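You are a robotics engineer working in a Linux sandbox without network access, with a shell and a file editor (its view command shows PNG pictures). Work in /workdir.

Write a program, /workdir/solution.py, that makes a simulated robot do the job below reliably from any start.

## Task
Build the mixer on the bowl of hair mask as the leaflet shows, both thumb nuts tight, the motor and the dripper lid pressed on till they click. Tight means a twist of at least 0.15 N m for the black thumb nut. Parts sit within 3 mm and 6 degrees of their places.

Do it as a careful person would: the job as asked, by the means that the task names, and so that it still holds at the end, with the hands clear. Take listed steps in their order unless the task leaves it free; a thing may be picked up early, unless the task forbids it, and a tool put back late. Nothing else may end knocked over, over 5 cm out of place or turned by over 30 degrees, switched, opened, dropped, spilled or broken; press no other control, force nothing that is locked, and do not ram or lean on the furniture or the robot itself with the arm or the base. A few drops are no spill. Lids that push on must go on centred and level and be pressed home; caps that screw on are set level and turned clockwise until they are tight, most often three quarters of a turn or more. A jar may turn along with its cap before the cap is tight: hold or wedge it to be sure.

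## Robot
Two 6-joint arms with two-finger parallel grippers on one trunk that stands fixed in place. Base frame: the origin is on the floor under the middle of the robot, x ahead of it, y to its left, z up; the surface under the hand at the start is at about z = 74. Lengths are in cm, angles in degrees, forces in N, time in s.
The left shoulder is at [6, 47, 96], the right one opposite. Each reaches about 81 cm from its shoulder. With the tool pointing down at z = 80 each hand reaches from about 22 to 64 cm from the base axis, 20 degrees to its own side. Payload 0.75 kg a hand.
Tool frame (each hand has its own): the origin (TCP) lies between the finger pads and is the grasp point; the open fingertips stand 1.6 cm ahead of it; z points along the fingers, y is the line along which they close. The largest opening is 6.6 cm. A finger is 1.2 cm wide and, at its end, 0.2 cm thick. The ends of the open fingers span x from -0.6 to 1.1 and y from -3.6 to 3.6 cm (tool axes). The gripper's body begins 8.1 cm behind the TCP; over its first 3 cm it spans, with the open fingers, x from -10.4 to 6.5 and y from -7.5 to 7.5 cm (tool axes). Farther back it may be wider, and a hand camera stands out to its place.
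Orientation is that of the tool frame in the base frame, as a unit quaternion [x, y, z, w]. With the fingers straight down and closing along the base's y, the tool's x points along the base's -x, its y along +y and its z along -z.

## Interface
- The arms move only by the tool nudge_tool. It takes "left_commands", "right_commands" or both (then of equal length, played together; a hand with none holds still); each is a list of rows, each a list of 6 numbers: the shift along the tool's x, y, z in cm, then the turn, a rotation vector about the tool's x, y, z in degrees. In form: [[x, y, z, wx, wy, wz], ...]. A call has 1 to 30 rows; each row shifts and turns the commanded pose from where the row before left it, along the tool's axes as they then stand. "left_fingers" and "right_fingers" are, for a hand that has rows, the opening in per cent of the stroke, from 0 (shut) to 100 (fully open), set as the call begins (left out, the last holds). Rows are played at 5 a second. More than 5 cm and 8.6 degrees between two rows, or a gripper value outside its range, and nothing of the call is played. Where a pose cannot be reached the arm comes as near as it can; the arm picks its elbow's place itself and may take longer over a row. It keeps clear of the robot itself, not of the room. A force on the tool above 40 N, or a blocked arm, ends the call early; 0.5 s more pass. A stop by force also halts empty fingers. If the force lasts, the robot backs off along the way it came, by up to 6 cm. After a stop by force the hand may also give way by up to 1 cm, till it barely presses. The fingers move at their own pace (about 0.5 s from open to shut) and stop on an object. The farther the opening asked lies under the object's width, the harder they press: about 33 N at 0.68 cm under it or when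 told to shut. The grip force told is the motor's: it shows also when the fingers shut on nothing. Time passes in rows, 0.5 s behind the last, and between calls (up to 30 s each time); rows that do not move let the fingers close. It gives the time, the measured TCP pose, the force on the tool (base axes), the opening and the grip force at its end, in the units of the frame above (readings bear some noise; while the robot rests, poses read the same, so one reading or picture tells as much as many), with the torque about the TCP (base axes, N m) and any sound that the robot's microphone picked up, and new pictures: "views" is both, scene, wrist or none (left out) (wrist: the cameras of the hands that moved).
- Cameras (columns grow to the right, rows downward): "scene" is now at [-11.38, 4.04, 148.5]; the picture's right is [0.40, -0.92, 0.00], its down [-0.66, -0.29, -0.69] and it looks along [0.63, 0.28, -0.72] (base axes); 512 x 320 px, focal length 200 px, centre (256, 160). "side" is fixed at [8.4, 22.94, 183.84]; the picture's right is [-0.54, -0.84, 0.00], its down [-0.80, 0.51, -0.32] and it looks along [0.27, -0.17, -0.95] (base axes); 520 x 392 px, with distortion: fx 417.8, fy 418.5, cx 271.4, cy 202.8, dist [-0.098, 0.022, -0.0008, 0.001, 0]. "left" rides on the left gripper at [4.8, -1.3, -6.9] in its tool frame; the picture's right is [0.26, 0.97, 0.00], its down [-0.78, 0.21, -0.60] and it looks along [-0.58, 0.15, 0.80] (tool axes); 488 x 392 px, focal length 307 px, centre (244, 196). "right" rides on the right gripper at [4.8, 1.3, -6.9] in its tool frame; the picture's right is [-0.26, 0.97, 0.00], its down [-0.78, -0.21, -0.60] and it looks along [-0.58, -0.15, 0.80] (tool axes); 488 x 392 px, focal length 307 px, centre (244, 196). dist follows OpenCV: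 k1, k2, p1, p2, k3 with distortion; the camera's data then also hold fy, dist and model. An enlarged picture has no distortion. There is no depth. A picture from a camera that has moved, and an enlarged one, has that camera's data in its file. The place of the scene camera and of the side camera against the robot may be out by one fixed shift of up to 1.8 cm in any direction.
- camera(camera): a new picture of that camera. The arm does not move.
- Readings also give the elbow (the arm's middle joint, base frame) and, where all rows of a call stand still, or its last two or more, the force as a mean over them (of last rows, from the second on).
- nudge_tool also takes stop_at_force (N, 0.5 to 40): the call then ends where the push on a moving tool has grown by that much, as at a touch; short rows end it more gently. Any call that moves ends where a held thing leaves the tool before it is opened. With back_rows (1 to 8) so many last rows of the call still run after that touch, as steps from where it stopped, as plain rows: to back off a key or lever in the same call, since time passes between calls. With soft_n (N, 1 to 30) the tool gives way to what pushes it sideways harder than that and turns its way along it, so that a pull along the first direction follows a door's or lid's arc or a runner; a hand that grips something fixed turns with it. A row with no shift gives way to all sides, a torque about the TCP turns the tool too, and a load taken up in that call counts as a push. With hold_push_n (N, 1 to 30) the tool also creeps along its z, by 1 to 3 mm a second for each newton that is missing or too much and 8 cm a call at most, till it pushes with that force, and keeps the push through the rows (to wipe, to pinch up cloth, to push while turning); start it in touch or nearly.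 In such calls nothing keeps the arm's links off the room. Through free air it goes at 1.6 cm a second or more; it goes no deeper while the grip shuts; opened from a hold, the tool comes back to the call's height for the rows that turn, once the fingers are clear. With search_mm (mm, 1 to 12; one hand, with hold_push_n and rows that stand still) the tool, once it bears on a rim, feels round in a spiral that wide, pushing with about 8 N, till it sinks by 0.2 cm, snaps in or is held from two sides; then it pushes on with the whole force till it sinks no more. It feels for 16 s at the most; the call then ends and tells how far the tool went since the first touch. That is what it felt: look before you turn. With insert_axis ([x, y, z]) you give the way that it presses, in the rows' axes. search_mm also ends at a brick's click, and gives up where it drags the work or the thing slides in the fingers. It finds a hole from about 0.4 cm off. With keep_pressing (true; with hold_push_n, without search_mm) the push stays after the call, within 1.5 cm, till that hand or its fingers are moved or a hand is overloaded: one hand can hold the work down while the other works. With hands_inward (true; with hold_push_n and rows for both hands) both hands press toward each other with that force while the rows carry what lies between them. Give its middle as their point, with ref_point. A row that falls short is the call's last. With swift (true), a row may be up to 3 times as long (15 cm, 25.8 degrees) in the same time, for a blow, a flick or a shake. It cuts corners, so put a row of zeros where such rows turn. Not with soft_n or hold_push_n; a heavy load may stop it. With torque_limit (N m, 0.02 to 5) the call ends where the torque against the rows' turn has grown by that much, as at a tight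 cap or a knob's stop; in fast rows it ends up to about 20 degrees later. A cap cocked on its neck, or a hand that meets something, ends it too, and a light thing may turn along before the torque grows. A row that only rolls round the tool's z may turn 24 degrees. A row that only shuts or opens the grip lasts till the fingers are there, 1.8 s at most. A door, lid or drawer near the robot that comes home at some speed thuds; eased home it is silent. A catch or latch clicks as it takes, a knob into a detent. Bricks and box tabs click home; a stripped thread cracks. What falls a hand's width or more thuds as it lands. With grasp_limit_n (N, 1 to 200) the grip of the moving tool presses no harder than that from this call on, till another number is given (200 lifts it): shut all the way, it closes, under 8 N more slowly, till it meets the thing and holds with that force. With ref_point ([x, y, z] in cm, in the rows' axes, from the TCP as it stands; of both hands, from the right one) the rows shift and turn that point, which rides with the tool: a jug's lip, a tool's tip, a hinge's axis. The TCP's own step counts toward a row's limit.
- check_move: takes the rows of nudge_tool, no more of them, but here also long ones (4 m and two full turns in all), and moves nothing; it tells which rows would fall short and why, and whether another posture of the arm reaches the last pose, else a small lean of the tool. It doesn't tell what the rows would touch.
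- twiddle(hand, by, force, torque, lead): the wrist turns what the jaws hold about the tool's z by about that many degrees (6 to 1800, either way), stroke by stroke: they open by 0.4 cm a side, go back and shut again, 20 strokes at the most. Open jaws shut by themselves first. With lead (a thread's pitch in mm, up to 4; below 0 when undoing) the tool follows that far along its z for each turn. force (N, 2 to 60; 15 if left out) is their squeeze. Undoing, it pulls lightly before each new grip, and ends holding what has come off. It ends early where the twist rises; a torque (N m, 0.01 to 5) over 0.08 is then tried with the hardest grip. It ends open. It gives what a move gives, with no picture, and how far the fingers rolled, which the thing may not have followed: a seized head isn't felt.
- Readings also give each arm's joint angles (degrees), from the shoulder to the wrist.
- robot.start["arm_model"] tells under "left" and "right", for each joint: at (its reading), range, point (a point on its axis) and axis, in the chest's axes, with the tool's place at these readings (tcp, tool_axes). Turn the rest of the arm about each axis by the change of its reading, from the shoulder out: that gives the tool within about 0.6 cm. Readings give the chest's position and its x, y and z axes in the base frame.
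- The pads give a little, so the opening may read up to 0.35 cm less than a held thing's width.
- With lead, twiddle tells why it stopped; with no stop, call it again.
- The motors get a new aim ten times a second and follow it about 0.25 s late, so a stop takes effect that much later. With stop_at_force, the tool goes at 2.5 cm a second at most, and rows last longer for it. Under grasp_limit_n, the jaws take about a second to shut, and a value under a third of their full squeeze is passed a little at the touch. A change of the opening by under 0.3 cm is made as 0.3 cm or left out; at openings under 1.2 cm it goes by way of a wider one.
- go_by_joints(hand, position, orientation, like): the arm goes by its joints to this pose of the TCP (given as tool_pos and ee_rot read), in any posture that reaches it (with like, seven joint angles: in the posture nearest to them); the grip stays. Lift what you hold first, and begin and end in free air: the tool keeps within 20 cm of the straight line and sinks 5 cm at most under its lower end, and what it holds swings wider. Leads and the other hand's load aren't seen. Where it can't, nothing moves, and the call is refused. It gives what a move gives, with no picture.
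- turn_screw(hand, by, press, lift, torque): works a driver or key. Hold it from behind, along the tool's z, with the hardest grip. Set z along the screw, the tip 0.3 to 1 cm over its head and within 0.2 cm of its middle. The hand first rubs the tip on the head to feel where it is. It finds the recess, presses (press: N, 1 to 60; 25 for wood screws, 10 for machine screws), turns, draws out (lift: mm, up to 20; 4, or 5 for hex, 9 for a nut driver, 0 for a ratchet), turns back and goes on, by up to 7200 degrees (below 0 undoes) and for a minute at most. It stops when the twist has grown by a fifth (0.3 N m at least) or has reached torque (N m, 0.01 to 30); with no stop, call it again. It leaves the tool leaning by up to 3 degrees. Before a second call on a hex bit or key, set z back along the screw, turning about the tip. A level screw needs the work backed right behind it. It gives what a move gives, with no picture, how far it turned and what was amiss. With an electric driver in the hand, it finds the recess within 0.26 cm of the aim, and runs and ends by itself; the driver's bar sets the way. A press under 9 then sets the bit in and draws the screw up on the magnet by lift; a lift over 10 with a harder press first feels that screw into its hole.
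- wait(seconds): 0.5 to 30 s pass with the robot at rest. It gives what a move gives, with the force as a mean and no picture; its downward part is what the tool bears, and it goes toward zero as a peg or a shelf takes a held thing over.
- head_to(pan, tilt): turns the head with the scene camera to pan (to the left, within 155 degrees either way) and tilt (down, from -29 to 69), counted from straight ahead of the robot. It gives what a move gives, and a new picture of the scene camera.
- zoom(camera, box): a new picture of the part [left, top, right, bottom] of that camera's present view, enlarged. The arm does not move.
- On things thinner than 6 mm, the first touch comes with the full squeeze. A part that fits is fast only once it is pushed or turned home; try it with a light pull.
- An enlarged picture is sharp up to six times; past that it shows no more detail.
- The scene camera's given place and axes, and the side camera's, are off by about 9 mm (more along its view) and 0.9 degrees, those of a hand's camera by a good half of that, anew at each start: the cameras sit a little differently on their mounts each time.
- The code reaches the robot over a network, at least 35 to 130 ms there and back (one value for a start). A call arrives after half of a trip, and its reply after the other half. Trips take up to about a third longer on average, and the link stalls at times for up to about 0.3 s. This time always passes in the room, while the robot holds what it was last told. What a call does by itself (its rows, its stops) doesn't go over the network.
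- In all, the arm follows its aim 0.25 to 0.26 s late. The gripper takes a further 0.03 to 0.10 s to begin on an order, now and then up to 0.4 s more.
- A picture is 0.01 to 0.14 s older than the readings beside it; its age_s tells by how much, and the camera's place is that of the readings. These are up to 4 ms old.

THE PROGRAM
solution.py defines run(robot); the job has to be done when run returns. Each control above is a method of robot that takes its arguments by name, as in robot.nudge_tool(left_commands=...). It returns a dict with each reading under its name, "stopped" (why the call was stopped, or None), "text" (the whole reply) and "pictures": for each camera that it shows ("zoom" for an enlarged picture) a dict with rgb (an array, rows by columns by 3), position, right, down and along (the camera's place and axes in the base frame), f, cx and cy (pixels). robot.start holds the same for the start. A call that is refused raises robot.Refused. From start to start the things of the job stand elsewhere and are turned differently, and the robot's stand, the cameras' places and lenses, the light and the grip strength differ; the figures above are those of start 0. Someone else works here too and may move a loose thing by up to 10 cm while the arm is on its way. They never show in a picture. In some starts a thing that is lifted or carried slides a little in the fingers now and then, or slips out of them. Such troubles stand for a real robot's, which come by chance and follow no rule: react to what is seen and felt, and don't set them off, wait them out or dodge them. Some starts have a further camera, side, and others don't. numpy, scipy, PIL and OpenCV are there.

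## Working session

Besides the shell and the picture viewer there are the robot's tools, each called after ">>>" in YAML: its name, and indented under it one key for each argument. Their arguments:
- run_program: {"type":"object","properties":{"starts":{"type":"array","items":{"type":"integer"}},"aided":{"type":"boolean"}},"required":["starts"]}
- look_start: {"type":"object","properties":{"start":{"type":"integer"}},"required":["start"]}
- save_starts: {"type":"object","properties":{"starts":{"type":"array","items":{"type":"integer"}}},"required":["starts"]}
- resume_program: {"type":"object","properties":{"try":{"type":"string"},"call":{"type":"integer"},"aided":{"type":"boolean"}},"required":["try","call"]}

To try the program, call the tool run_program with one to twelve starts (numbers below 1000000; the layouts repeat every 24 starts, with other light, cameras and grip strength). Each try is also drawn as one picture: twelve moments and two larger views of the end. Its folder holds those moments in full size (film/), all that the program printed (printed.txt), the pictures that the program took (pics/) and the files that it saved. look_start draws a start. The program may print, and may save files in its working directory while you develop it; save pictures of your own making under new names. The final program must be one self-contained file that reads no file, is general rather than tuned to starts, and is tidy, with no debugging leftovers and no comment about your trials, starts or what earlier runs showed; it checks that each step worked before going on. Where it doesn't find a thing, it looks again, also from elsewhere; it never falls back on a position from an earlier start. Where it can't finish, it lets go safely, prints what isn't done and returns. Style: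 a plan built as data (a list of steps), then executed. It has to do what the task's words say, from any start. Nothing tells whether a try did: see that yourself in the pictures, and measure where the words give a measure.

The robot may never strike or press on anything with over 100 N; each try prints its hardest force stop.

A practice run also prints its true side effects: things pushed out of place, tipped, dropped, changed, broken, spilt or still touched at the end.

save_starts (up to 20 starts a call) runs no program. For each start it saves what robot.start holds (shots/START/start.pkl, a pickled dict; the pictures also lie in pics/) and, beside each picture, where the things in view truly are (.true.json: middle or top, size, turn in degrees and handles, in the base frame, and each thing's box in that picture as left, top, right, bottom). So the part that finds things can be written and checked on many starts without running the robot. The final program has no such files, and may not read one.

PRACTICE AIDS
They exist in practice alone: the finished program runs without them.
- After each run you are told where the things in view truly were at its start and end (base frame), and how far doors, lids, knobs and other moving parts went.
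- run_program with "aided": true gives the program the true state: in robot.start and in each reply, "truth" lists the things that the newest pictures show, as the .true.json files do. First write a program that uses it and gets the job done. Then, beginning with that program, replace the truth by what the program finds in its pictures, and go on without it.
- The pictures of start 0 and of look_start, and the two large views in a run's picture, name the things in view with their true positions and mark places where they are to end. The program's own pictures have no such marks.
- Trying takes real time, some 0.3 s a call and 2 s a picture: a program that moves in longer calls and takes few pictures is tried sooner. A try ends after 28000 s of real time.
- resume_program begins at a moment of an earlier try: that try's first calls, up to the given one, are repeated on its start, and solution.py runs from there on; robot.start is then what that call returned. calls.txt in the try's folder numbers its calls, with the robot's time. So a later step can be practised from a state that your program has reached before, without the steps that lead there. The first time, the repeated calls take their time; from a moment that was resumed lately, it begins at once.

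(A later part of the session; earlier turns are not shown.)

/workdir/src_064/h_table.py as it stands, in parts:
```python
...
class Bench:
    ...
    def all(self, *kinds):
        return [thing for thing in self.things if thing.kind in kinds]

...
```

View /workdir/v/gears064.png

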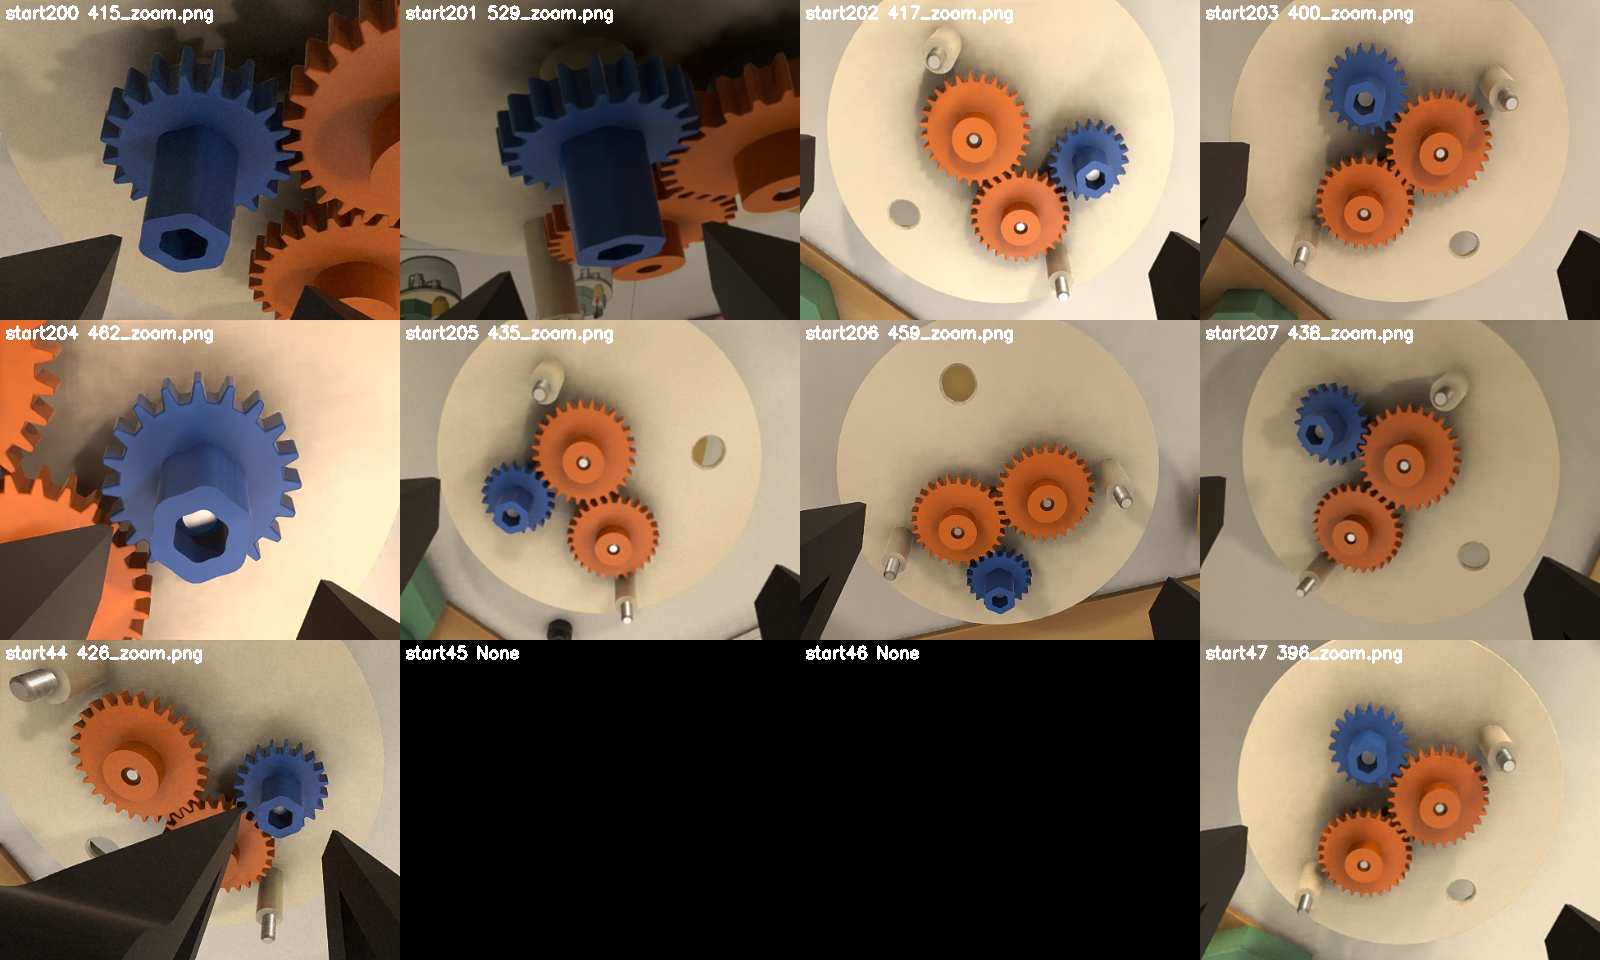

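>>> run_program:
  starts: [208,209,210,211,216,217,218,219,220,221,222,223]

```text
start 208: the program ran to its end; ended at 2106 s after 942 calls; force stops 0; side effects: none; picture: runs/065_start208/film.png
truly, at the start (base frame, cm): mixer bowl middle [43.5, 21.4, 78.4], turned -120.0 degrees; wire beater middle [42.5, 66.6, 80.0], turned 162.0 degrees; grey bush middle [31.5, 66.3, 75.5], turned -167.0 degrees; orange gear middle [46.3, 4.2, 75.6], turned -105.0 degrees; wire beater middle [32.6, 47.6, 80.0], turned -29.0 degrees; grey bush middle [31.7, 55.2, 75.5], turned -151.0 degrees; orange gear middle [36.9, -17.7, 75.6], turned 18.0 degrees; bowl lid middle [49.4, 47.1, 77.5], turned 146.0 degrees; blue gear middle [30.4, -19.5, 76.1], turned -70.0 degrees; gear cover middle [38.5, -6.0, 77.2], turned -8.0 degrees; oil dripper middle [59.9, 7.9, 77.1], turned -101.0 degrees; red drip pin middle [55.5, -12.5, 78.7], turned -90.0 degrees; black thumb nut middle [64.5, -7.1, 75.0], turned 137.0 degrees; black thumb nut middle [50.3, -12.5, 75.8], turned -136.0 degrees; cordless motor middle [49.2, -18.0, 77.0], turned 171.0 degrees; dripper lid middle [53.7, -2.1, 75.5], turned -135.0 degrees
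truly, at the end (base frame, cm): mixer bowl middle [43.5, 21.3, 78.4], turned -120.0 degrees; wire beater middle [42.5, 19.4, 80.5], turned 95.0 degrees; grey bush middle [44.7, 23.1, 83.5], turned -156.0 degrees; orange gear middle [42.5, 19.4, 85.0], turned -102.0 degrees; wire beater middle [44.7, 23.2, 80.5], turned -68.0 degrees; grey bush middle [42.5, 19.3, 83.5], turned -156.0 degrees; orange gear middle [44.7, 23.1, 85.0], turned -80.0 degrees; bowl lid middle [43.7, 21.2, 84.7], turned -120.0 degrees; blue gear middle [46.3, 18.3, 85.5], turned -151.0 degrees; gear cover middle [45.1, 20.3, 85.8], turned -121.0 degrees; oil dripper middle [39.0, 23.9, 85.2], turned -109.0 degrees; red drip pin middle [39.0, 23.9, 87.4], turned -103.0 degrees; black thumb nut middle [46.8, 25.7, 87.6], turned -80.0 degrees; black thumb nut middle [41.3, 16.2, 87.6], turned 78.0 degrees; cordless motor middle [46.3, 18.2, 91.5], turned -74.0 degrees; dripper lid middle [39.0, 23.9, 88.6], turned -87.0 degrees
The mixer is built.

start 209: the program ran to its end; ended at 1811 s after 980 calls; force stops 0; side effects: none; picture: runs/065_start209/film.png
truly, at the start (base frame, cm): mixer bowl middle [39.9, 20.2, 78.4], turned -129.0 degrees; wire beater middle [43.1, 61.9, 80.0], turned 40.0 degrees; grey bush middle [28.5, 58.0, 75.0], turned 86.0 degrees; orange gear middle [51.4, -7.6, 75.6], turned -16.0 degrees; wire beater middle [36.9, 53.5, 80.0], turned -21.0 degrees; grey bush middle [30.9, 49.2, 75.5], turned -66.0 degrees; orange gear middle [28.6, -8.6, 75.6], turned -33.0 degrees; bowl lid middle [51.6, 44.3, 77.5], turned 102.0 degrees; blue gear middle [59.5, -8.0, 75.8], turned -115.0 degrees; gear cover middle [41.8, -5.1, 77.2], turned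 -88.0 degrees; oil dripper middle [57.1, 1.9, 77.9], turned 40.0 degrees; red drip pin middle [54.4, -16.2, 78.7], turned -88.0 degrees; black thumb nut middle [60.8, -25.2, 75.0], turned -89.0 degrees; black thumb nut middle [47.3, -28.7, 75.0], turned -11.0 degrees; cordless motor middle [30.9, -0.2, 77.0], turned -145.0 degrees; dripper lid middle [33.1, -24.0, 75.5], turned -141.0 degrees
truly, at the end (base frame, cm): mixer bowl middle [39.9, 20.4, 78.4], turned -130.0 degrees; wire beater middle [38.5, 18.7, 80.5], turned -31.0 degrees; grey bush middle [41.2, 22.2, 83.5], turned 143.0 degrees; orange gear middle [38.5, 18.7, 85.0], turned -5.0 degrees; wire beater middle [41.2, 22.1, 80.5], turned -77.0 degrees; grey bush middle [38.6, 18.7, 83.5], turned -91.0 degrees; orange gear middle [41.2, 22.2, 85.0], turned -4.0 degrees; bowl lid middle [39.9, 20.4, 84.7], turned -127.0 degrees; blue gear middle [42.1, 17.3, 85.5], turned -40.0 degrees; gear cover middle [41.3, 19.4, 85.8], turned -126.0 degrees; oil dripper middle [35.4, 23.6, 85.2], turned 8.0 degrees; red drip pin middle [35.4, 23.6, 87.4], turned -90.0 degrees; black thumb nut middle [43.5, 24.6, 87.6], turned 161.0 degrees; black thumb nut middle [36.9, 15.8, 87.6], turned -134.0 degrees; cordless motor middle [42.2, 17.2, 91.5], turned 38.0 degrees; dripper lid middle [35.4, 23.6, 88.6], turned -99.0 degrees
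The mixer is built.

start 210: the program ran to its end; ended at 2006 s after 1082 calls; force stops 1, the hardest at 40 N; side effects: none; picture: runs/065_start210/film.png
truly, at the start (base frame, cm): mixer bowl middle [50.0, 20.2, 78.4], turned 59.0 degrees; wire beater middle [36.9, 51.6, 80.0], turned -50.0 degrees; grey bush middle [28.5, 52.9, 74.9], turned -131.0 degrees; orange gear middle [30.2, 0.9, 75.6], turned -65.0 degrees; wire beater middle [38.8, 39.6, 80.0], turned -84.0 degrees; grey bush middle [27.3, 58.5, 75.0], turned -91.0 degrees; orange gear middle [30.0, -9.9, 75.6], turned -107.0 degrees; bowl lid middle [52.8, 55.9, 77.5], turned 66.0 degrees; blue gear middle [35.5, -16.7, 76.1], turned -117.0 degrees; gear cover middle [44.9, -3.1, 77.2], turned 3.0 degrees; oil dripper middle [57.7, 0.8, 77.9], turned 21.0 degrees; red drip pin middle [55.5, -17.5, 78.7], turned -90.0 degrees; black thumb nut middle [58.8, -10.5, 75.8], turned 179.0 degrees; black thumb nut middle [25.0, -22.0, 75.0], turned -108.0 degrees; cordless motor middle [57.5, -26.3, 76.8], turned -27.0 degrees; dripper lid middle [49.0, -13.5, 75.5], turned -136.0 degrees
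truly, at the end (base frame, cm): mixer bowl middle [49.9, 20.2, 78.4], turned 58.0 degrees; wire beater middle [48.8, 18.3, 80.5], turned -88.0 degrees; grey bush middle [51.1, 22.0, 83.5], turned 94.0 degrees; orange gear middle [51.1, 21.9, 85.0], turned -72.0 degrees; wire beater middle [51.1, 22.0, 80.5], turned -112.0 degrees; grey bush middle [48.8, 18.3, 83.5], turned 22.0 degrees; orange gear middle [48.8, 18.3, 85.0], turned -114.0 degrees; bowl lid middle [50.0, 20.1, 84.7], turned 58.0 degrees; blue gear middle [47.4, 23.1, 85.5], turned -177.0 degrees; gear cover middle [48.5, 21.0, 85.8], turned 58.0 degrees; oil dripper middle [54.6, 17.2, 85.2], turned 15.0 degrees; red drip pin middle [54.6, 17.2, 87.4], turned -72.0 degrees; black thumb nut middle [52.5, 25.0, 87.6], turned 62.0 degrees; black thumb nut middle [46.7, 15.6, 87.6], turned -30.0 degrees; cordless motor middle [47.4, 23.1, 91.5], turned 25.0 degrees; dripper lid middle [54.6, 17.2, 88.6], turned -68.0 degrees
bush 2: the fingers did not get the bush
The mixer is built.

start 211: the program ran to its end; ended at 2049 s after 1048 calls; force stops 0; side effects: none; picture: runs/065_start211/film.png
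truly, at the start (base frame, cm): mixer bowl middle [46.4, 17.8, 78.4], turned 130.0 degrees; wire beater middle [37.4, 38.1, 80.0], turned 114.0 degrees; grey bush middle [34.4, 52.5, 75.5], turned 12.0 degrees; orange gear middle [36.8, -2.1, 75.6], turned 127.0 degrees; wire beater middle [55.5, 35.7, 80.0], turned -100.0 degrees; grey bush middle [42.8, 62.9, 75.0], turned 19.0 degrees; orange gear middle [66.1, -17.7, 75.3], turned 111.0 degrees; bowl lid middle [57.7, 49.5, 77.5], turned 85.0 degrees; blue gear middle [35.4, -22.4, 76.1], turned -15.0 degrees; gear cover middle [49.0, -6.1, 77.2], turned 166.0 degrees; oil dripper middle [59.2, -24.0, 77.9], turned -83.0 degrees; red drip pin middle [60.5, -17.5, 78.7], turned -90.0 degrees; black thumb nut middle [40.4, -30.4, 75.0], turned -66.0 degrees; black thumb nut middle [36.6, -14.5, 75.8], turned 3.0 degrees; cordless motor middle [55.1, -17.5, 77.0], turned 83.0 degrees; dripper lid middle [70.1, -25.1, 74.7], turned -4.0 degrees
truly, at the end (base frame, cm): mixer bowl middle [46.7, 17.6, 78.4], turned 126.0 degrees; wire beater middle [45.4, 19.5, 80.5], turned 89.0 degrees; grey bush middle [48.1, 16.0, 83.5], turned 53.0 degrees; orange gear middle [48.1, 16.0, 85.0], turned -112.0 degrees; wire beater middle [48.0, 15.9, 80.5], turned -128.0 degrees; grey bush middle [45.5, 19.5, 83.5], turned -19.0 degrees; orange gear middle [45.5, 19.6, 85.0], turned 48.0 degrees; bowl lid middle [46.8, 17.7, 84.7], turned -55.0 degrees; blue gear middle [50.6, 18.9, 85.5], turned -85.0 degrees; gear cover middle [48.2, 18.7, 85.8], turned -55.0 degrees; oil dripper middle [42.4, 14.6, 85.2], turned -7.0 degrees; red drip pin middle [42.3, 14.6, 87.4], turned -84.0 degrees; black thumb nut middle [44.0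, 22.5, 87.6], turned -41.0 degrees; black thumb nut middle [50.3, 13.5, 87.6], turned -21.0 degrees; cordless motor middle [50.5, 18.9, 91.5], turned 6.0 degrees; dripper lid middle [42.4, 14.6, 88.6], turned 20.0 degrees
cover: the cover does not go on
The mixer is built.

start 216: the program ran to its end; ended at 1910 s after 950 calls; force stops 0; side effects: none; picture: runs/065_start216/film.png
truly, at the start (base frame, cm): mixer bowl middle [46.6, 19.0, 78.4], turned -99.0 degrees; wire beater middle [34.2, 56.9, 80.0], turned -25.0 degrees; orange gear middle [33.9, -25.6, 75.4], turned 122.0 degrees; wire beater middle [35.0, 37.4, 80.0], turned -135.0 degrees; grey bush middle [41.6, 59.8, 75.5], turned -95.0 degrees; orange gear middle [57.9, -23.8, 75.6], turned 105.0 degrees; bowl lid middle [50.5, 39.7, 77.5], turned 78.0 degrees; blue gear middle [37.4, -6.7, 76.1], turned 91.0 degrees; gear cover middle [45.4, -6.2, 77.2], turned -92.0 degrees; oil dripper middle [57.8, 2.2, 77.1], turned 139.0 degrees; red drip pin middle [57.3, -18.1, 78.7], turned -92.0 degrees; black thumb nut middle [55.7, -14.8, 75.8], turned -109.0 degrees; black thumb nut middle [37.0, -1.3, 75.8], turned -4.0 degrees; cordless motor middle [47.2, -23.2, 77.0], turned 74.0 degrees; dripper lid middle [60.6, -12.1, 75.5], turned -97.0 degrees; parts board middle [46.5, -11.7, 77.3], turned -92.0 degrees
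truly, at the end (base frame, cm): mixer bowl middle [46.7, 18.9, 78.4], turned -99.0 degrees; wire beater middle [47.0, 21.1, 80.5], turned -63.0 degrees; orange gear middle [47.1, 21.1, 85.0], turned -25.0 degrees; wire beater middle [46.4, 16.7, 80.5], turned -158.0 degrees; grey bush middle [47.1, 21.1, 83.5], turned -171.0 degrees; orange gear middle [46.4, 16.8, 85.0], turned -125.0 degrees; bowl lid middle [46.8, 18.9, 84.7], turned -99.0 degrees; blue gear middle [50.3, 17.1, 85.5], turned 94.0 degrees; gear cover middle [48.5, 18.7, 85.8], turned -99.0 degrees; oil dripper middle [41.4, 19.8, 85.2], turned -177.0 degrees; red drip pin middle [41.5, 19.8, 87.4], turned -110.0 degrees; black thumb nut middle [48.1, 24.3, 87.6], turned 131.0 degrees; black thumb nut middle [46.3, 13.4, 87.6], turned 159.0 degrees; cordless motor middle [50.3, 17.2, 91.5], turned 98.0 degrees; dripper lid middle [41.4, 19.8, 88.6], turned -37.0 degrees; parts board middle [44.6, 50.5, 75.4], turned -91.0 degrees
bush 2: the bush is not where it was thought to be
The mixer is built.

start 217: the program ran to its end; ended at 1732 s after 924 calls; force stops 0; side effects: none; picture: runs/065_start217/film.png
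truly, at the start (base frame, cm): mixer bowl middle [38.7, 21.0, 78.4], turned -114.0 degrees; wire beater middle [30.0, 72.0, 79.2], turned -123.0 degrees; grey bush middle [36.1, 56.3, 75.5], turned -72.0 degrees; orange gear middle [31.1, 3.2, 75.6], turned 30.0 degrees; wire beater middle [38.8, 62.5, 80.0], turned 5.0 degrees; grey bush middle [33.6, 61.8, 75.5], turned -146.0 degrees; orange gear middle [30.8, -13.1, 75.6], turned 146.0 degrees; bowl lid middle [53.0, 58.0, 77.5], turned -75.0 degrees; blue gear middle [33.4, -21.6, 75.9], turned -110.0 degrees; gear cover middle [42.1, -2.2, 77.2], turned -95.0 degrees; oil dripper middle [55.8, 3.6, 77.9], turned 78.0 degrees; red drip pin middle [54.9, -15.3, 78.7], turned -95.0 degrees; black thumb nut middle [52.4, -10.4, 75.8], turned 88.0 degrees; black thumb nut middle [33.6, -2.8, 75.8], turned -91.0 degrees; cordless motor middle [49.0, -17.4, 77.0], turned 48.0 degrees; dripper lid middle [58.0, -8.0, 75.5], turned -99.0 degrees
truly, at the end (base frame, cm): mixer bowl middle [38.7, 21.1, 78.4], turned -114.0 degrees; wire beater middle [37.9, 19.1, 80.5], turned 163.0 degrees; grey bush middle [37.9, 19.1, 83.5], turned -150.0 degrees; orange gear middle [37.9, 19.1, 85.0], turned 34.0 degrees; wire beater middle [39.6, 23.2, 80.5], turned -58.0 degrees; grey bush middle [39.6, 23.2, 83.5], turned 103.0 degrees; orange gear middle [39.6, 23.2, 85.0], turned -74.0 degrees; bowl lid middle [38.7, 21.2, 84.7], turned -113.0 degrees; blue gear middle [41.7, 18.6, 85.5], turned 120.0 degrees; gear cover middle [40.3, 20.5, 85.8], turned -113.0 degrees; oil dripper middle [33.7, 23.3, 85.2], turned 50.0 degrees; red drip pin middle [33.6, 23.3, 87.4], turned -62.0 degrees; black thumb nut middle [36.9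, 16.0, 87.6], turned 36.0 degrees; black thumb nut middle [41.3, 26.1, 87.6], turned 106.0 degrees; cordless motor middle [41.7, 18.6, 91.5], turned -133.0 degrees; dripper lid middle [33.7, 23.3, 88.6], turned 23.0 degrees
orange gear 2: the orange gear is not where it was thought to be
drip pin: the fingers did not get the drip pin
The mixer is built.

start 218: the program ran to its end; ended at 1857 s after 893 calls; force stops 0; side effects: none; picture: runs/065_start218/film.png
truly, at the start (base frame, cm): mixer bowl middle [42.6, 12.9, 78.4], turned -102.0 degrees; wire beater middle [35.7, 56.0, 80.0], turned -148.0 degrees; grey bush middle [45.4, 55.4, 75.5], turned 71.0 degrees; orange gear middle [46.6, -20.3, 75.6], turned -141.0 degrees; wire beater middle [31.8, 32.9, 80.0], turned 174.0 degrees; grey bush middle [55.8, 47.2, 75.5], turned -53.0 degrees; orange gear middle [37.5, -11.5, 75.6], turned -7.0 degrees; bowl lid middle [47.2, 34.5, 77.5], turned 2.0 degrees; blue gear middle [39.4, -5.7, 76.1], turned 30.0 degrees; gear cover middle [48.0, -5.5, 77.2], turned -93.0 degrees; oil dripper middle [58.2, -26.8, 77.9], turned -79.0 degrees; red drip pin middle [56.7, -21.5, 78.7], turned -92.0 degrees; black thumb nut middle [42.9, -30.9, 75.0], turned 135.0 degrees; black thumb nut middle [32.3, -24.7, 75.8], turned -4.0 degrees; cordless motor middle [50.0, -28.1, 77.0], turned 142.0 degrees; dripper lid middle [39.4, -21.5, 75.5], turned 140.0 degrees
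truly, at the end (base frame, cm): mixer bowl middle [42.7, 13.0, 78.4], turned -102.0 degrees; wire beater middle [42.2, 10.9, 80.5], turned 150.0 degrees; grey bush middle [43.2, 15.3, 83.5], turned 5.0 degrees; orange gear middle [43.2, 15.3, 85.0], turned -27.0 degrees; wire beater middle [43.2, 15.2, 80.5], turned 167.0 degrees; grey bush middle [42.3, 10.9, 83.5], turned -67.0 degrees; orange gear middle [42.2, 11.0, 85.0], turned 22.0 degrees; bowl lid middle [42.8, 13.1, 84.7], turned -103.0 degrees; blue gear middle [46.1, 11.1, 85.5], turned 49.0 degrees; gear cover middle [44.4, 12.7, 85.8], turned -103.0 degrees; oil dripper middle [37.4, 14.3, 85.2], turned -147.0 degrees; red drip pin middle [37.5, 14.3, 87.4], turned 41.0 degrees; black thumb nut middle [44.4, 18.4, 87.6], turned 2.0 degrees; black thumb nut middle [41.9, 7.7, 87.6], turned 167.0 degrees; cordless motor middle [46.1, 11.1, 91.5], turned -144.0 degrees; dripper lid middle [37.4, 14.3, 88.6], turned -54.0 degrees
The mixer is built.

start 219: the program ran to its end; ended at 3234 s after 1188 calls; force stops 0; side effects: none; picture: runs/065_start219/film.png
truly, at the start (base frame, cm): mixer bowl middle [55.6, 5.3, 78.4], turned 150.0 degrees; wire beater middle [48.1, 49.1, 80.0], turned -60.0 degrees; grey bush middle [54.7, 26.3, 75.5], turned 33.0 degrees; orange gear middle [37.3, -6.9, 75.3], turned 24.0 degrees; wire beater middle [36.4, 16.0, 75.5], turned 170.0 degrees; grey bush middle [44.6, 29.1, 75.5], turned 139.0 degrees; orange gear middle [40.3, -33.6, 75.6], turned -179.0 degrees; bowl lid middle [61.5, 39.5, 77.5], turned 180.0 degrees; blue gear middle [62.6, -33.1, 76.1], turned 33.0 degrees; gear cover middle [48.2, -16.0, 77.2], turned -90.0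 degrees; oil dripper middle [60.5, -12.5, 78.1], turned -90.0 degrees; red drip pin middle [60.5, -27.5, 78.7], turned -90.0 degrees; black thumb nut middle [40.4, -20.3, 75.8], turned -110.0 degrees; black thumb nut middle [57.4, -35.8, 75.0], turned -136.0 degrees; cordless motor middle [49.7, -33.7, 77.0], turned -72.0 degrees; dripper lid middle [60.4, -22.0, 75.5], turned -134.0 degrees
truly, at the end (base frame, cm): mixer bowl middle [39.0, 8.4, 78.4], turned 147.0 degrees; wire beater middle [40.9, 7.2, 80.5], turned -134.0 degrees; grey bush middle [40.9, 7.2, 83.5], turned 2.0 degrees; orange gear middle [37.3, 9.7, 85.0], turned -43.0 degrees; wire beater middle [37.2, 9.6, 80.5], turned 52.0 degrees; grey bush middle [37.3, 9.6, 83.5], turned 74.0 degrees; orange gear middle [40.9, 7.2, 85.0], turned 18.0 degrees; bowl lid middle [39.0, 8.4, 84.7], turned 147.0 degrees; blue gear middle [35.9, 6.0, 85.5], turned 39.0 degrees; gear cover middle [38.0, 7.0, 85.8], turned 146.0 degrees; oil dripper middle [42.1, 13.0, 85.2], turned 18.0 degrees; red drip pin middle [42.1, 13.0, 87.4], turned -63.0 degrees; black thumb nut middle [34.2, 11.1, 87.6], turned -26.0 degrees; black thumb nut middle [43.4, 5.0, 87.6], turned 54.0 degrees; cordless motor middle [35.9, 6.0, 91.5], turned -94.0 degrees; dripper lid middle [42.1, 13.0, 88.6], turned -47.0 degrees
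beater 2: the beater is not where it was thought to be
drip pin: the fingers did not get the drip pin
drip pin: the fingers did not get the drip pin
The mixer is built.

start 220: the program ran to its end; ended at 2243 s after 1014 calls; force stops 0; side effects: none; picture: runs/065_start220/film.png
truly, at the start (base frame, cm): mixer bowl middle [49.3, 14.9, 78.4], turned 76.0 degrees; wire beater middle [48.6, 54.0, 80.0], turned 137.0 degrees; grey bush middle [31.6, 56.0, 75.0], turned 80.0 degrees; orange gear middle [36.3, -7.0, 75.6], turned -120.0 degrees; wire beater middle [39.2, 46.9, 80.0], turned -99.0 degrees; grey bush middle [42.2, 54.2, 75.5], turned 108.0 degrees; orange gear middle [39.9, -16.1, 75.6], turned -39.0 degrees; bowl lid middle [54.0, 38.5, 77.5], turned -90.0 degrees; blue gear middle [42.9, -25.6, 76.1], turned 81.0 degrees; gear cover middle [48.9, -8.3, 77.2], turned -86.0 degrees; oil dripper middle [60.9, -31.8, 75.9], turned -177.0 degrees; red drip pin middle [61.9, -19.0, 78.7], turned -86.0 degrees; black thumb nut middle [65.6, -25.2, 75.8], turned 44.0 degrees; black thumb nut middle [56.3, -10.8, 75.8], turned -2.0 degrees; cordless motor middle [50.5, -23.4, 77.0], turned -2.0 degrees; dripper lid middle [61.4, -11.5, 75.5], turned -86.0 degrees
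truly, at the end (base frame, cm): mixer bowl middle [49.4, 15.1, 78.4], turned 78.0 degrees; wire beater middle [49.0, 12.9, 80.5], turned 85.0 degrees; grey bush middle [49.9, 17.1, 83.5], turned -31.0 degrees; orange gear middle [49.9, 17.1, 85.0], turned -114.0 degrees; wire beater middle [49.9, 17.2, 80.5], turned -139.0 degrees; grey bush middle [49.0, 12.8, 83.5], turned 77.0 degrees; orange gear middle [49.0, 12.8, 85.0], turned -93.0 degrees; bowl lid middle [49.5, 14.9, 84.7], turned 77.0 degrees; blue gear middle [46.1, 16.9, 85.5], turned -2.0 degrees; gear cover middle [47.8, 15.3, 85.8], turned 77.0 degrees; oil dripper middle [54.9, 13.6, 85.2], turned -1.0 degrees; red drip pin middle [54.9, 13.6, 87.4], turned -97.0 degrees; black thumb nut middle [47.9, 9.6, 87.6], turned -87.0 degrees; black thumb nut middle [50.3, 20.4, 87.6], turned -148.0 degrees; cordless motor middle [46.1, 16.9, 91.5], turned -173.0 degrees; dripper lid middle [54.9, 13.6, 88.6], turned -34.0 degrees
bush 1: the bush is not where it was thought to be
The mixer is built.

start 221: the program ran to its end; ended at 1929 s after 1026 calls; force stops 0; side effects: none; picture: runs/065_start221/film.png
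truly, at the start (base frame, cm): mixer bowl middle [42.7, 22.6, 78.4], turned 66.0 degrees; wire beater middle [37.0, 50.2, 80.0], turned -94.0 degrees; grey bush middle [27.1, 54.0, 75.0], turned -79.0 degrees; orange gear middle [33.0, 3.0, 75.6], turned -90.0 degrees; wire beater middle [34.7, 38.1, 80.0], turned -55.0 degrees; grey bush middle [35.3, 66.8, 74.7], turned -119.0 degrees; orange gear middle [33.9, -5.8, 75.6], turned -128.0 degrees; bowl lid middle [50.5, 45.6, 77.5], turned 165.0 degrees; blue gear middle [29.4, -21.0, 75.8], turned -93.0 degrees; gear cover middle [43.2, -1.0, 77.2], turned -90.0 degrees; oil dripper middle [56.6, -1.2, 77.9], turned 39.0 degrees; red drip pin middle [55.5, -12.5, 78.7], turned -90.0 degrees; black thumb nut middle [48.4, -10.7, 75.8], turned -86.0 degrees; black thumb nut middle [36.3, -16.8, 75.8], turned -137.0 degrees; cordless motor middle [44.8, -19.0, 77.0], turned 116.0 degrees; dripper lid middle [59.9, -19.4, 75.5], turned 11.0 degrees
truly, at the end (base frame, cm): mixer bowl middle [42.8, 22.6, 78.4], turned 66.0 degrees; wire beater middle [42.0, 20.5, 80.5], turned -166.0 degrees; grey bush middle [42.1, 20.4, 83.5], turned 37.0 degrees; orange gear middle [42.1, 20.4, 85.0], turned -97.0 degrees; wire beater middle [43.6, 24.6, 80.5], turned -71.0 degrees; grey bush middle [43.6, 24.5, 83.5], turned 141.0 degrees; orange gear middle [43.7, 24.5, 85.0], turned -35.0 degrees; bowl lid middle [42.9, 22.5, 84.7], turned -111.0 degrees; blue gear middle [46.0, 20.0, 85.5], turned -127.0 degrees; gear cover middle [44.6, 21.9, 85.8], turned -111.0 degrees; oil dripper middle [37.9, 24.5, 85.2], turned -13.0 degrees; red drip pin middle [37.8, 24.5, 87.4], turned -154.0 degrees; black thumb nut middle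 [41.3, 17.2, 87.6], turned 81.0 degrees; black thumb nut middle [45.3, 27.4, 87.6], turned -23.0 degrees; cordless motor middle [46.0, 20.0, 91.5], turned 69.0 degrees; dripper lid middle [37.9, 24.5, 88.6], turned 85.0 degrees
bush 2: the bush is not where it was thought to be
The mixer is built.

start 222: the program ran to its end; ended at 2190 s after 1063 calls; force stops 0; side effects: none; picture: runs/065_start222/film.png
truly, at the start (base frame, cm): mixer bowl middle [42.4, 24.7, 78.4], turned 56.0 degrees; wire beater middle [34.3, 71.9, 75.6], turned -166.0 degrees; grey bush middle [30.1, 52.2, 75.5], turned -51.0 degrees; orange gear middle [33.7, 7.4, 75.5], turned 76.0 degrees; wire beater middle [31.8, 73.8, 75.5], turned 176.0 degrees; grey bush middle [50.1, 59.6, 75.5], turned -45.0 degrees; orange gear middle [33.8, -12.9, 75.6], turned 3.0 degrees; bowl lid middle [49.0, 48.6, 77.5], turned -90.0 degrees; blue gear middle [54.0, -19.2, 76.1], turned -131.0 degrees; gear cover middle [43.1, 4.9, 77.2], turned 88.0 degrees; oil dripper middle [61.8, -0.4, 75.7], turned -40.0 degrees; red drip pin middle [55.5, -12.5, 78.7], turned -90.0 degrees; black thumb nut middle [33.7, -3.7, 75.8], turned 53.0 degrees; black thumb nut middle [29.7, -5.9, 75.8], turned 5.0 degrees; cordless motor middle [46.3, -6.6, 77.0], turned -23.0 degrees; dripper lid middle [39.0, -21.0, 75.2], turned 141.0 degrees
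truly, at the end (base frame, cm): mixer bowl middle [42.3, 24.7, 78.4], turned 55.0 degrees; wire beater middle [43.5, 26.5, 80.5], turned -1.0 degrees; grey bush middle [41.1, 22.9, 83.5], turned 163.0 degrees; orange gear middle [41.1, 22.9, 85.0], turned 10.0 degrees; wire beater middle [41.1, 22.9, 80.5], turned 109.0 degrees; grey bush middle [43.5, 26.5, 83.5], turned -52.0 degrees; orange gear middle [43.5, 26.5, 85.0], turned 86.0 degrees; bowl lid middle [42.3, 24.7, 84.7], turned -124.0 degrees; blue gear middle [44.7, 21.6, 85.5], turned -52.0 degrees; gear cover middle [43.7, 23.8, 85.8], turned -124.0 degrees; oil dripper middle [37.8, 27.8, 85.2], turned 118.0 degrees; red drip pin middle [37.8, 27.7, 87.4], turned 5.0 degrees; black thumb nut middle [39.5, 19.9, 87.6], turned -150.0 degrees; black thumb nut middle [45.7, 29.0, 87.6], turned -163.0 degrees; cordless motor middle [44.7, 21.6, 91.5], turned -84.0 degrees; dripper lid middle [37.8, 27.8, 88.6], turned -81.0 degrees
The mixer is built.

start 223: the program ran to its end; ended at 2082 s after 1062 calls; force stops 0; side effects: none; picture: runs/065_start223/film.png
truly, at the start (base frame, cm): mixer bowl middle [49.4, 17.8, 78.4], turned 67.0 degrees; wire beater middle [29.9, 45.0, 80.0], turned 109.0 degrees; grey bush middle [30.7, 61.3, 74.8], turned 106.0 degrees; orange gear middle [30.9, -7.8, 75.6], turned -85.0 degrees; wire beater middle [39.7, 58.6, 80.0], turned 14.0 degrees; grey bush middle [38.7, 35.9, 75.5], turned 96.0 degrees; orange gear middle [28.4, -26.2, 75.3], turned 168.0 degrees; bowl lid middle [51.8, 41.5, 77.5], turned 84.0 degrees; blue gear middle [46.2, -25.9, 75.8], turned -122.0 degrees; gear cover middle [43.2, -6.0, 77.2], turned -90.0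 degrees; oil dripper middle [53.2, 1.6, 77.9], turned -1.0 degrees; red drip pin middle [55.5, -17.5, 78.7], turned -90.0 degrees; black thumb nut middle [60.8, -6.2, 75.0], turned -19.0 degrees; black thumb nut middle [51.6, -4.5, 75.8], turned 134.0 degrees; cordless motor middle [58.1, -26.6, 76.7], turned -20.0 degrees; dripper lid middle [30.7, 3.0, 75.2], turned 92.0 degrees
truly, at the end (base frame, cm): mixer bowl middle [49.9, 18.7, 78.4], turned 76.0 degrees; wire beater middle [50.4, 20.9, 80.5], turned 130.0 degrees; grey bush middle [49.3, 16.7, 83.5], turned 109.0 degrees; orange gear middle [50.5, 21.0, 85.0], turned -28.0 degrees; wire beater middle [49.3, 16.7, 80.5], turned -31.0 degrees; grey bush middle [50.4, 21.0, 83.5], turned 38.0 degrees; orange gear middle [49.3, 16.8, 85.0], turned -41.0 degrees; bowl lid middle [49.9, 18.9, 84.7], turned 74.0 degrees; blue gear middle [46.7, 21.1, 85.5], turned 31.0 degrees; gear cover middle [48.2, 19.4, 85.8], turned 74.0 degrees; oil dripper middle [55.2, 17.4, 85.2], turned 38.0 degrees; red drip pin middle [55.3, 17.4, 87.4], turned 61.0 degrees; black thumb nut middle [48.0, 13.8, 87.6], turned -56.0 degrees; black thumb nut middle [51.1, 24.3, 87.6], turned 17.0 degrees; cordless motor middle [46.6, 21.1, 91.5], turned 19.0 degrees; dripper lid middle [55.2, 17.4, 88.6], turned -77.0 degrees
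thumb nut 2: the thumb nut is not where it was thought to be
The mixer is built.
```

```bash
cd /workdir; cmp solution.py runs/065_start223/solution.py && cmp solution.py runs/064_start44/solution.py && echo same file; for d in runs/064_start* runs/065_start*; do echo "$d: $(tr '\n' ';' < $d/printed.txt)"; done; grep -v "nudge_tool$\|zoom$\|camera$\|go_by_joints$\|head_to$" runs/065_start210/calls.txt | head; cat runs/065_start216/pics/$(ls runs/065_start216/pics | grep zoom.json | sed -n 40p); cat tools/mont.py
```

```text
same file
runs/064_start200: thumb nut 2: the thumb nut is not where it was thought to be;The mixer is built.;
runs/064_start201: beater 2: the beater does not go on;dripper: the dripper is not where it was thought to be;The mixer is built.;
runs/064_start202: The mixer is built.;
runs/064_start203: The mixer is built.;
runs/064_start204: drip pin: the fingers did not get the drip pin;The mixer is built.;
runs/064_start205: blue gear: the blue gear is not where it was thought to be;The mixer is built.;
runs/064_start206: cover: the cover is not where it was thought to be;The mixer is built.;
runs/064_start207: thumb nut 1: the thumb nut has missed its place;dripper: the dripper lies otherwise than it seemed;The mixer is built.;
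runs/064_start44: orange gear 1: the orange gear is not where it was thought to be;The mixer is built.;
runs/064_start45: The mixer is built.;
runs/064_start46: dripper lid: the dripper lid is not where it was thought to be;The mixer is built.;
runs/064_start47: drip pin: the fingers did not get the drip pin;The mixer is built.;
runs/065_start208: The mixer is built.;
runs/065_start209: The mixer is built.;
runs/065_start210: bush 2: the fingers did not get the bush;The mixer is built.;
runs/065_start211: cover: the cover does not go on;The mixer is built.;
runs/065_start216: bush 2: the bush is not where it was thought to be;The mixer is built.;
runs/065_start217: orange gear 2: the orange gear is not where it was thought to be;drip pin: the fingers did not get the drip pin;The mixer is built.;
runs/065_start218: The mixer is built.;
runs/065_start219: beater 2: the beater is not where it was thought to be;drip pin: the fingers did not get the drip pin;drip pin: the fingers did not get the drip pin;The mixer is built.;
runs/065_start220: bush 1: the bush is not where it was thought to be;The mixer is built.;
runs/065_start221: bush 2: the bush is not where it was thought to be;The mixer is built.;
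runs/065_start222: The mixer is built.;
runs/065_start223: thumb nut 2: the thumb nut is not where it was thought to be;The mixer is built.;
{"position": [37.76, 21.0, 100.52], "right": [0.2095, 0.9774, 0.0285], "down": [0.7821, -0.185, 0.595], "along": [0.5869, -0.1023, -0.8032], "f": 483.9, "cx": 235.2, "cy": 309.3, "age_s": 0.022}import sys
from PIL import Image, ImageDraw
def mont(files,out,cols=2,scale=1.0):
    flip=scale<0; scale=abs(scale)
    ims=[Image.open(f).convert('RGB') for f in files]
    ims=[i.resize((int(i.width*scale),int(i.height*scale)),Image.LANCZOS).rotate(180*flip) for i in ims]
    w=max(i.width for i in ims);h=max(i.height for i in ims)
    rows=(len(ims)+cols-1)//cols
    M=Image.new('RGB',(w*cols,h*rows))
    for k,i in enumerate(ims):
        ImageDraw.Draw(i).text((3,3),'/'.join(files[k].split('/')[-2:]),fill=(255,0,255))
        M.paste(i,((k%cols)*w,(k//cols)*h))
    M.save(out)
if __name__=='__main__':
    mont(sys.argv[4:],sys.argv[1],int(sys.argv[2]),float(sys.argv[3]))
```

```bash
cd /workdir; cat src/f_arm.py | sed -n 60,273p; grep -n "def overlook" -A25 src/h_takestock.py
```

```text
    return make_frame(u @ v, picture["position"])


class Arm(Node):
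    """An arm as the node of its true tool frame: its six unknowns are the errors of its joints' readings."""

    def __init__(self, robot, belief, side):
        self.robot, self.side, self.mirror = robot, side, 1 if side == "right" else -1
        self.belief, self.slot, self.errors = belief, belief.enrol(self), np.zeros(6)
        belief.reset(self, np.diag([1.0, 1.2, 1.2, 2.5, 2.0, 3.0]) ** 2)
        self.foot = shift(6, -47 * self.mirror, 96)
        self.parent = Node(belief, None, self.foot, doubt(0.2, 0.2))
        self.note(robot.start)
        self.aim, self.droop, self.load = self.joints.copy(), np.zeros(6), None
        self.adrift, self.heard, self.mate = True, "", None
        self.lens = inverse(linkage(self.mirror, self.joints)[-1]) @ camera_frame(robot.start["pictures"][side])
        self.camera = Node(belief, self, self.lens, doubt(0.4, 0.45))

    # where it is

    def note(self, reply):
        tool = make_frame(Rotation.from_quat(reply[self.side + "_ee_rot"]).as_matrix(), reply[self.side + "_tool_pos"])
        self.joints, self.gap = postures(self.mirror, tool), float(reply[self.side + "_finger_gap"])
        self.reply = reply

    def note_picture(self, picture):
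        self.joints = postures(self.mirror, camera_frame(picture) @ inverse(self.lens))

    def correct(self, change):
        self.errors = self.errors + change

    def links(self, joints):
        stand = self.parent.local @ inverse(self.foot)
        return [stand @ frame for frame in linkage(self.mirror, joints + self.errors)]

    def tool_at(self, joints):
        return self.links(joints)[-1]

    def solve(self, tools):
        return postures(self.mirror, self.foot @ inverse(self.parent.local) @ tools) - self.errors

    @property
    def frame(self):
        return self.tool_at(self.joints)

    @property
    def body(self):
        return hand_shape(round(self.gap, 1)), self.frame

    def hinges(self, joints):
        """The axes of the joints, and a point on each."""
        links = np.array(self.links(joints)[:6])
        sense = np.where([1, 0, 0, 1, 0, 1], self.mirror, 1)
        return links[np.arange(6), :3, [2, 1, 1, 0, 1, 0]] * sense[:, None], links[:, :3, 3]

    def own_motion(self, pivot):
        axes, points = self.hinges(self.joints)
        return np.vstack([np.radians(cross(axes, pivot - points)).T, axes.T])

    def limb_balls(self, joints):
        """Balls along the upper arm and the forearm."""
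        _, shoulder, elbow, wrist = (frame[..., None, :3, 3] for frame in self.links(joints)[:4])
        share = np.linspace(0, 1, 7)[:, None]
        middles = np.concatenate([shoulder + share * (elbow - shoulder), elbow + share * (wrist - elbow)], -2)
        return np.concatenate([middles, np.full(middles.shape[:-1] + (1,), 4.5)], -1)

    def raised(self, joints, height):
        """The posture with the tool so much higher, drawn in as far as the reach asks."""
        tool = shift(z=height) @ self.tool_at(joints)
        wrist = carry(tool, (0, 0, -20)) - self.foot[:3, 3]
        spare = np.sqrt(max(REACH ** 2 - wrist[2] ** 2, 1)) / length(wrist[:2])
        return self.solve(shift(*wrist[:2] * min(spare - 1, 0)) @ tool) if height else joints

    # how it moves

    def call(self, control, **arguments):
        reply = getattr(self.robot, control)(**arguments)
        self.heard += "".join(line for line in reply["text"].splitlines() if line.startswith("heard"))
        self.note(reply)
        self.mate.note(reply)
        return reply

    def lead(self, joints, way=0.0):
        """The aim that brings the arm to rest in a posture, against its weight and the friction of joints that turn some way."""
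        axes, points = self.hinges(joints)
        masses = np.array([points[2], points[4], carry(self.tool_at(joints), (0, 0, -10))])
        sag = (SAG * cross(axes, masses[:, None] - points)[..., 2]).sum(0)
        return joints + self.droop + sag + way * (FRICTION + BINDING * np.abs(sag))

    def rows(self, aims, pace):
        """Rows that lead the commanded pose through the aims, joint by joint in step."""
        corners = np.vstack([self.aim, aims])
        fine = np.vstack([np.linspace(a, b, 20, endpoint=False) for a, b in zip(corners, corners[1:])] + [corners[-1]])
        tools = linkage(self.mirror, fine)[-1]
        steps = inverse(tools[:-1]) @ tools[1:]
        effort = np.maximum.reduce([np.linalg.norm(steps[:, :3, 3], axis=1) / 3.5,
                                    np.linalg.norm(vector_of(steps[:, :3, :3]), axis=1) / 6.5,
                                    np.abs(np.diff(fine, axis=0)).max(1) / 12]) / pace
        done = np.r_[0, np.cumsum(effort + 1e-9)]
        share = np.linspace(0, 1, int(np.ceil(1.25 * done[-1])) + 1)[1:]
        marks = (share - 0.25 * np.sin(2 * np.pi * share) / (2 * np.pi)) * done[-1]
        stops = np.array([np.interp(marks, done, column) for column in fine.T]).T
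        tools = linkage(self.mirror, np.vstack([self.aim, stops]))[-1]
        steps = inverse(tools[:-1]) @ tools[1:]
        return np.c_[steps[:, :3, 3], vector_of(steps[:, :3, :3])].tolist()

    def play(self, rows, gap=None, **options):
        """Sends rows. Returns why they were cut short, if they were."""
        if gap is not None:
            options[self.side + "_fingers"] = float(np.clip(100 * gap / STROKE, 0, 100))
        for first in range(0, len(rows), 30):
            self.call("nudge_tool", **{self.side + "_commands": rows[first:first + 30]}, **options)
            if self.reply["stopped"]:
                return self.reply["stopped"]
        return None

    def send(self, aims, pace=1.0, rest=0, **options):
        stopped = self.play(self.rows(aims, pace) + [STILL] * rest, **options)
        self.aim = self.joints if stopped else np.array(aims[-1])
        self.adrift = self.adrift or bool(stopped)
        return stopped

    def follow(self, path, pace=1.0, rest=1, free=True, **options):
        """Goes through postures, with each joint's aim set ahead. In free air it learns what droop is left."""
        start = at = self.joints
        aims, way = [np.clip(self.aim, self.lead(at, -1.0), self.lead(at, 1.0))], np.zeros(6)
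        for joints in path:
            moving = np.abs(joints - at) > 0.04
            way = np.where(moving, np.sign(joints - at), way)
            if len(aims) == 1:
                aims.append(np.where(moving, self.lead(at, 0.8 * way), aims[0]))
            aims.append(np.where(moving, self.lead(joints, way), aims[-1]))
            at = np.where(moving, joints, at)
        stopped = self.send(aims[1:], pace, rest, **options)
        if not stopped and np.abs(at - self.joints).max() > 8:
            self.adrift, stopped = True, "fell short"
        if free and not stopped:
            miss = np.clip(at - self.joints, -0.6, 0.6)
            self.droop += np.where(np.abs(self.joints - start) > 0.1, 0.3, 0.25) * np.abs(way) * miss
        return stopped

    def line(self, goal):
        """Postures along the straight way from where the tool is to a goal frame."""
        start = self.frame
        way = difference(goal, start)
        count = int(max(length(way[:3]), length(way[3:]) / 5)) + 1
        return self.solve(np.array([nudged(start, way * k / count) for k in range(1, count + 1)]))

    def glide(self, goal, pace=0.5, **options):
        return self.follow(self.line(goal), pace, **options)

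    def settle(self, goal, point=(0, 0, 0), within=0.05, tries=3):
        """Corrects the pose until a point of the tool is over its place."""
        droop = self.droop.copy()
        for attempt in range(tries):
            miss = difference(goal, self.frame, point)
            if length(miss[:2]) < within and abs(miss[2]) < 3 * within and length(miss[3:]) < 16 * within:
                break
            self.glide(goal)
            if length(difference(goal, self.frame, point)[:3]) > (1.2 if attempt else 2.0):
                self.droop = droop
                self.relax()
                raise Mishap(f"the {self.side} hand is held up")

    def press(self, goal, way, force, point):
        """Aims at a goal, and so far beyond it that a blocked tool pushes along way with the force (N)."""
        joints = self.solve(goal)
        onward = self.solve(shift(*way) @ goal) - joints
        torque = np.degrees(self.own_motion(carry(self.frame, point))[:3].T) @ way * force / 100
        aim = self.lead(joints, np.sign(onward) * (np.abs(onward) > 0.1)) + np.degrees(torque / STIFFNESS)
        return self.send([aim], 0.25, 1)

    def roll(self, degrees, step=24.0, **options):
        """Turns the hand about its own axis, clockwise for positive degrees."""
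        count = int(np.ceil(abs(degrees) / step))
        stopped = self.play([[0, 0, 0, 0, 0, degrees / count]] * count, **options)
        self.aim = self.joints if stopped else self.aim + np.r_[0, 0, 0, 0, 0, self.mirror * degrees]
        self.adrift = self.adrift or bool(stopped)
        return stopped

    @property
    def rolled(self):
        return self.mirror * self.joints[5]

    def relax(self):
        return self.send([self.lead(self.joints)], 0.5)

    def anchor(self):
        """After a stop the commanded pose is not known exactly: sets it anew. For free air only."""
        if self.adrift:
            tool = linkage(self.mirror, self.joints)[-1]
            self.aim, self.adrift = self.joints, False
            with suppress(self.robot.Refused):
                self.call("go_by_joints", hand=self.side, like=np.insert(self.joints, 2, 0).tolist(),
                          position=tool[:3, 3].tolist(), orientation=Rotation.from_matrix(tool[:3, :3]).as_quat().tolist())

    @property
    def push(self):
        """The upward force on the tool."""
        return self.reply[self.side + "_force"][2]

    @property
    def twist(self):
        """The torque against a clockwise turn of a hand that points down."""
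        return self.reply[self.side + "_ft_torque"][2]

    @property
    def shut_on_nothing(self):
        return self.gap < 0.035

    def fingers(self, gap, **options):
        return self.play([STILL] * 3, gap, **options)


133:def overlook(bench):
134-    for arm in bench.arms:
135-        bench.park(arm)
136-    return bench.overview()
137-
138-
139-def follow_bowl(bench, view):
140-    """Finds the bowl with what is built on it in a picture of the whole bench. Tells whether it has been moved."""
141-    mark = bench.fitted.get("cover") or bench.fitted.get("lid")
142-    if mark is None:
143-        return False
144-    before, best, outcome = mark.frame, 0.0, None
145-    for far, angle, least in ((4, 25, 0.3), (6, 75, 0.36)):
146-        with bench.belief.trial():
147-            bench.bowl.loosen((far, far, 0.02), (0.05, 0.05, angle))
148-            score = bench.measure(bench.head, view, mark, least) or 0
149-            if score > best + 0.05:
150-                moved = length(difference(mark.frame, before) * (1, 1, 0, 0, 0, 0.15)) > 1.5
151-                best, outcome = score, bench.belief.state() if moved else None
152-        if best > 0.5:
153-            break
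154-    if outcome:
155-        bench.belief.go_back(outcome)
156-        bench.bowl.loosen((0.4, 0.4, 0.01), (0.01, 0.01, 2))
157-    return bool(outcome)
158-
```

```bash
cd /workdir; cat > tools/retry.py <<'EOF'
"""The pictures just before each renewed overview of the bench."""
import sys,glob,numpy as np,cv2
rows=[]
for d in sys.argv[2:]:
    calls=[l.split() for l in open(d+'/calls.txt')]
    names=[c[3] for c in calls]
    marks=[i for i in range(100,len(names)-8) if names[i-1]!='zoom' and all(n=='zoom' for n in names[i:i+8])]
    pics=sorted((int(f.split('/')[-1].split('_')[0]),f) for f in glob.glob(d+'/pics/*.png'))
    print(d,[(calls[i][0],calls[i][1]) for i in marks])
    for i in marks:
        before=[p for p in pics if p[0]<int(calls[i][0])-1 and 'scene' not in p[1]][-5:]
        tiles=[]
        for n,f in before:
            im=cv2.resize(cv2.imread(f),(300,240)); cv2.putText(im,f"{d.split('start')[-1]} #{n} {calls[n-1][1]}s",(4,16),0,0.5,(255,0,255),2); tiles.append(im)
        rows.append(np.hstack(tiles))
cv2.imwrite(sys.argv[1],np.vstack(rows))
EOF
python3 tools/retry.py v/retry065.png runs/065_start*; python3 tools/retry.py v/retry064.png runs/064_start*
```

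```text
runs/065_start208 []
runs/065_start209 []
runs/065_start210 []
runs/065_start211 []
runs/065_start216 [('237', '585.1')]
runs/065_start217 [('293', '606.0')]
runs/065_start218 []
runs/065_start219 [('229', '1250.7')]
runs/065_start220 [('183', '509.8')]
runs/065_start221 [('264', '569.0')]
runs/065_start222 []
runs/065_start223 [('606', '1292.3')]
runs/064_start200 [('614', '1371.6')]
runs/064_start201 [('906', '1911.7')]
runs/064_start202 []
runs/064_start203 []
runs/064_start204 []
runs/064_start205 [('352', '776.6')]
runs/064_start206 [('406', '806.0')]
runs/064_start207 []
runs/064_start44 [('260', '545.3')]
runs/064_start45 []
runs/064_start46 [('830', '1534.6')]
runs/064_start47 []
```

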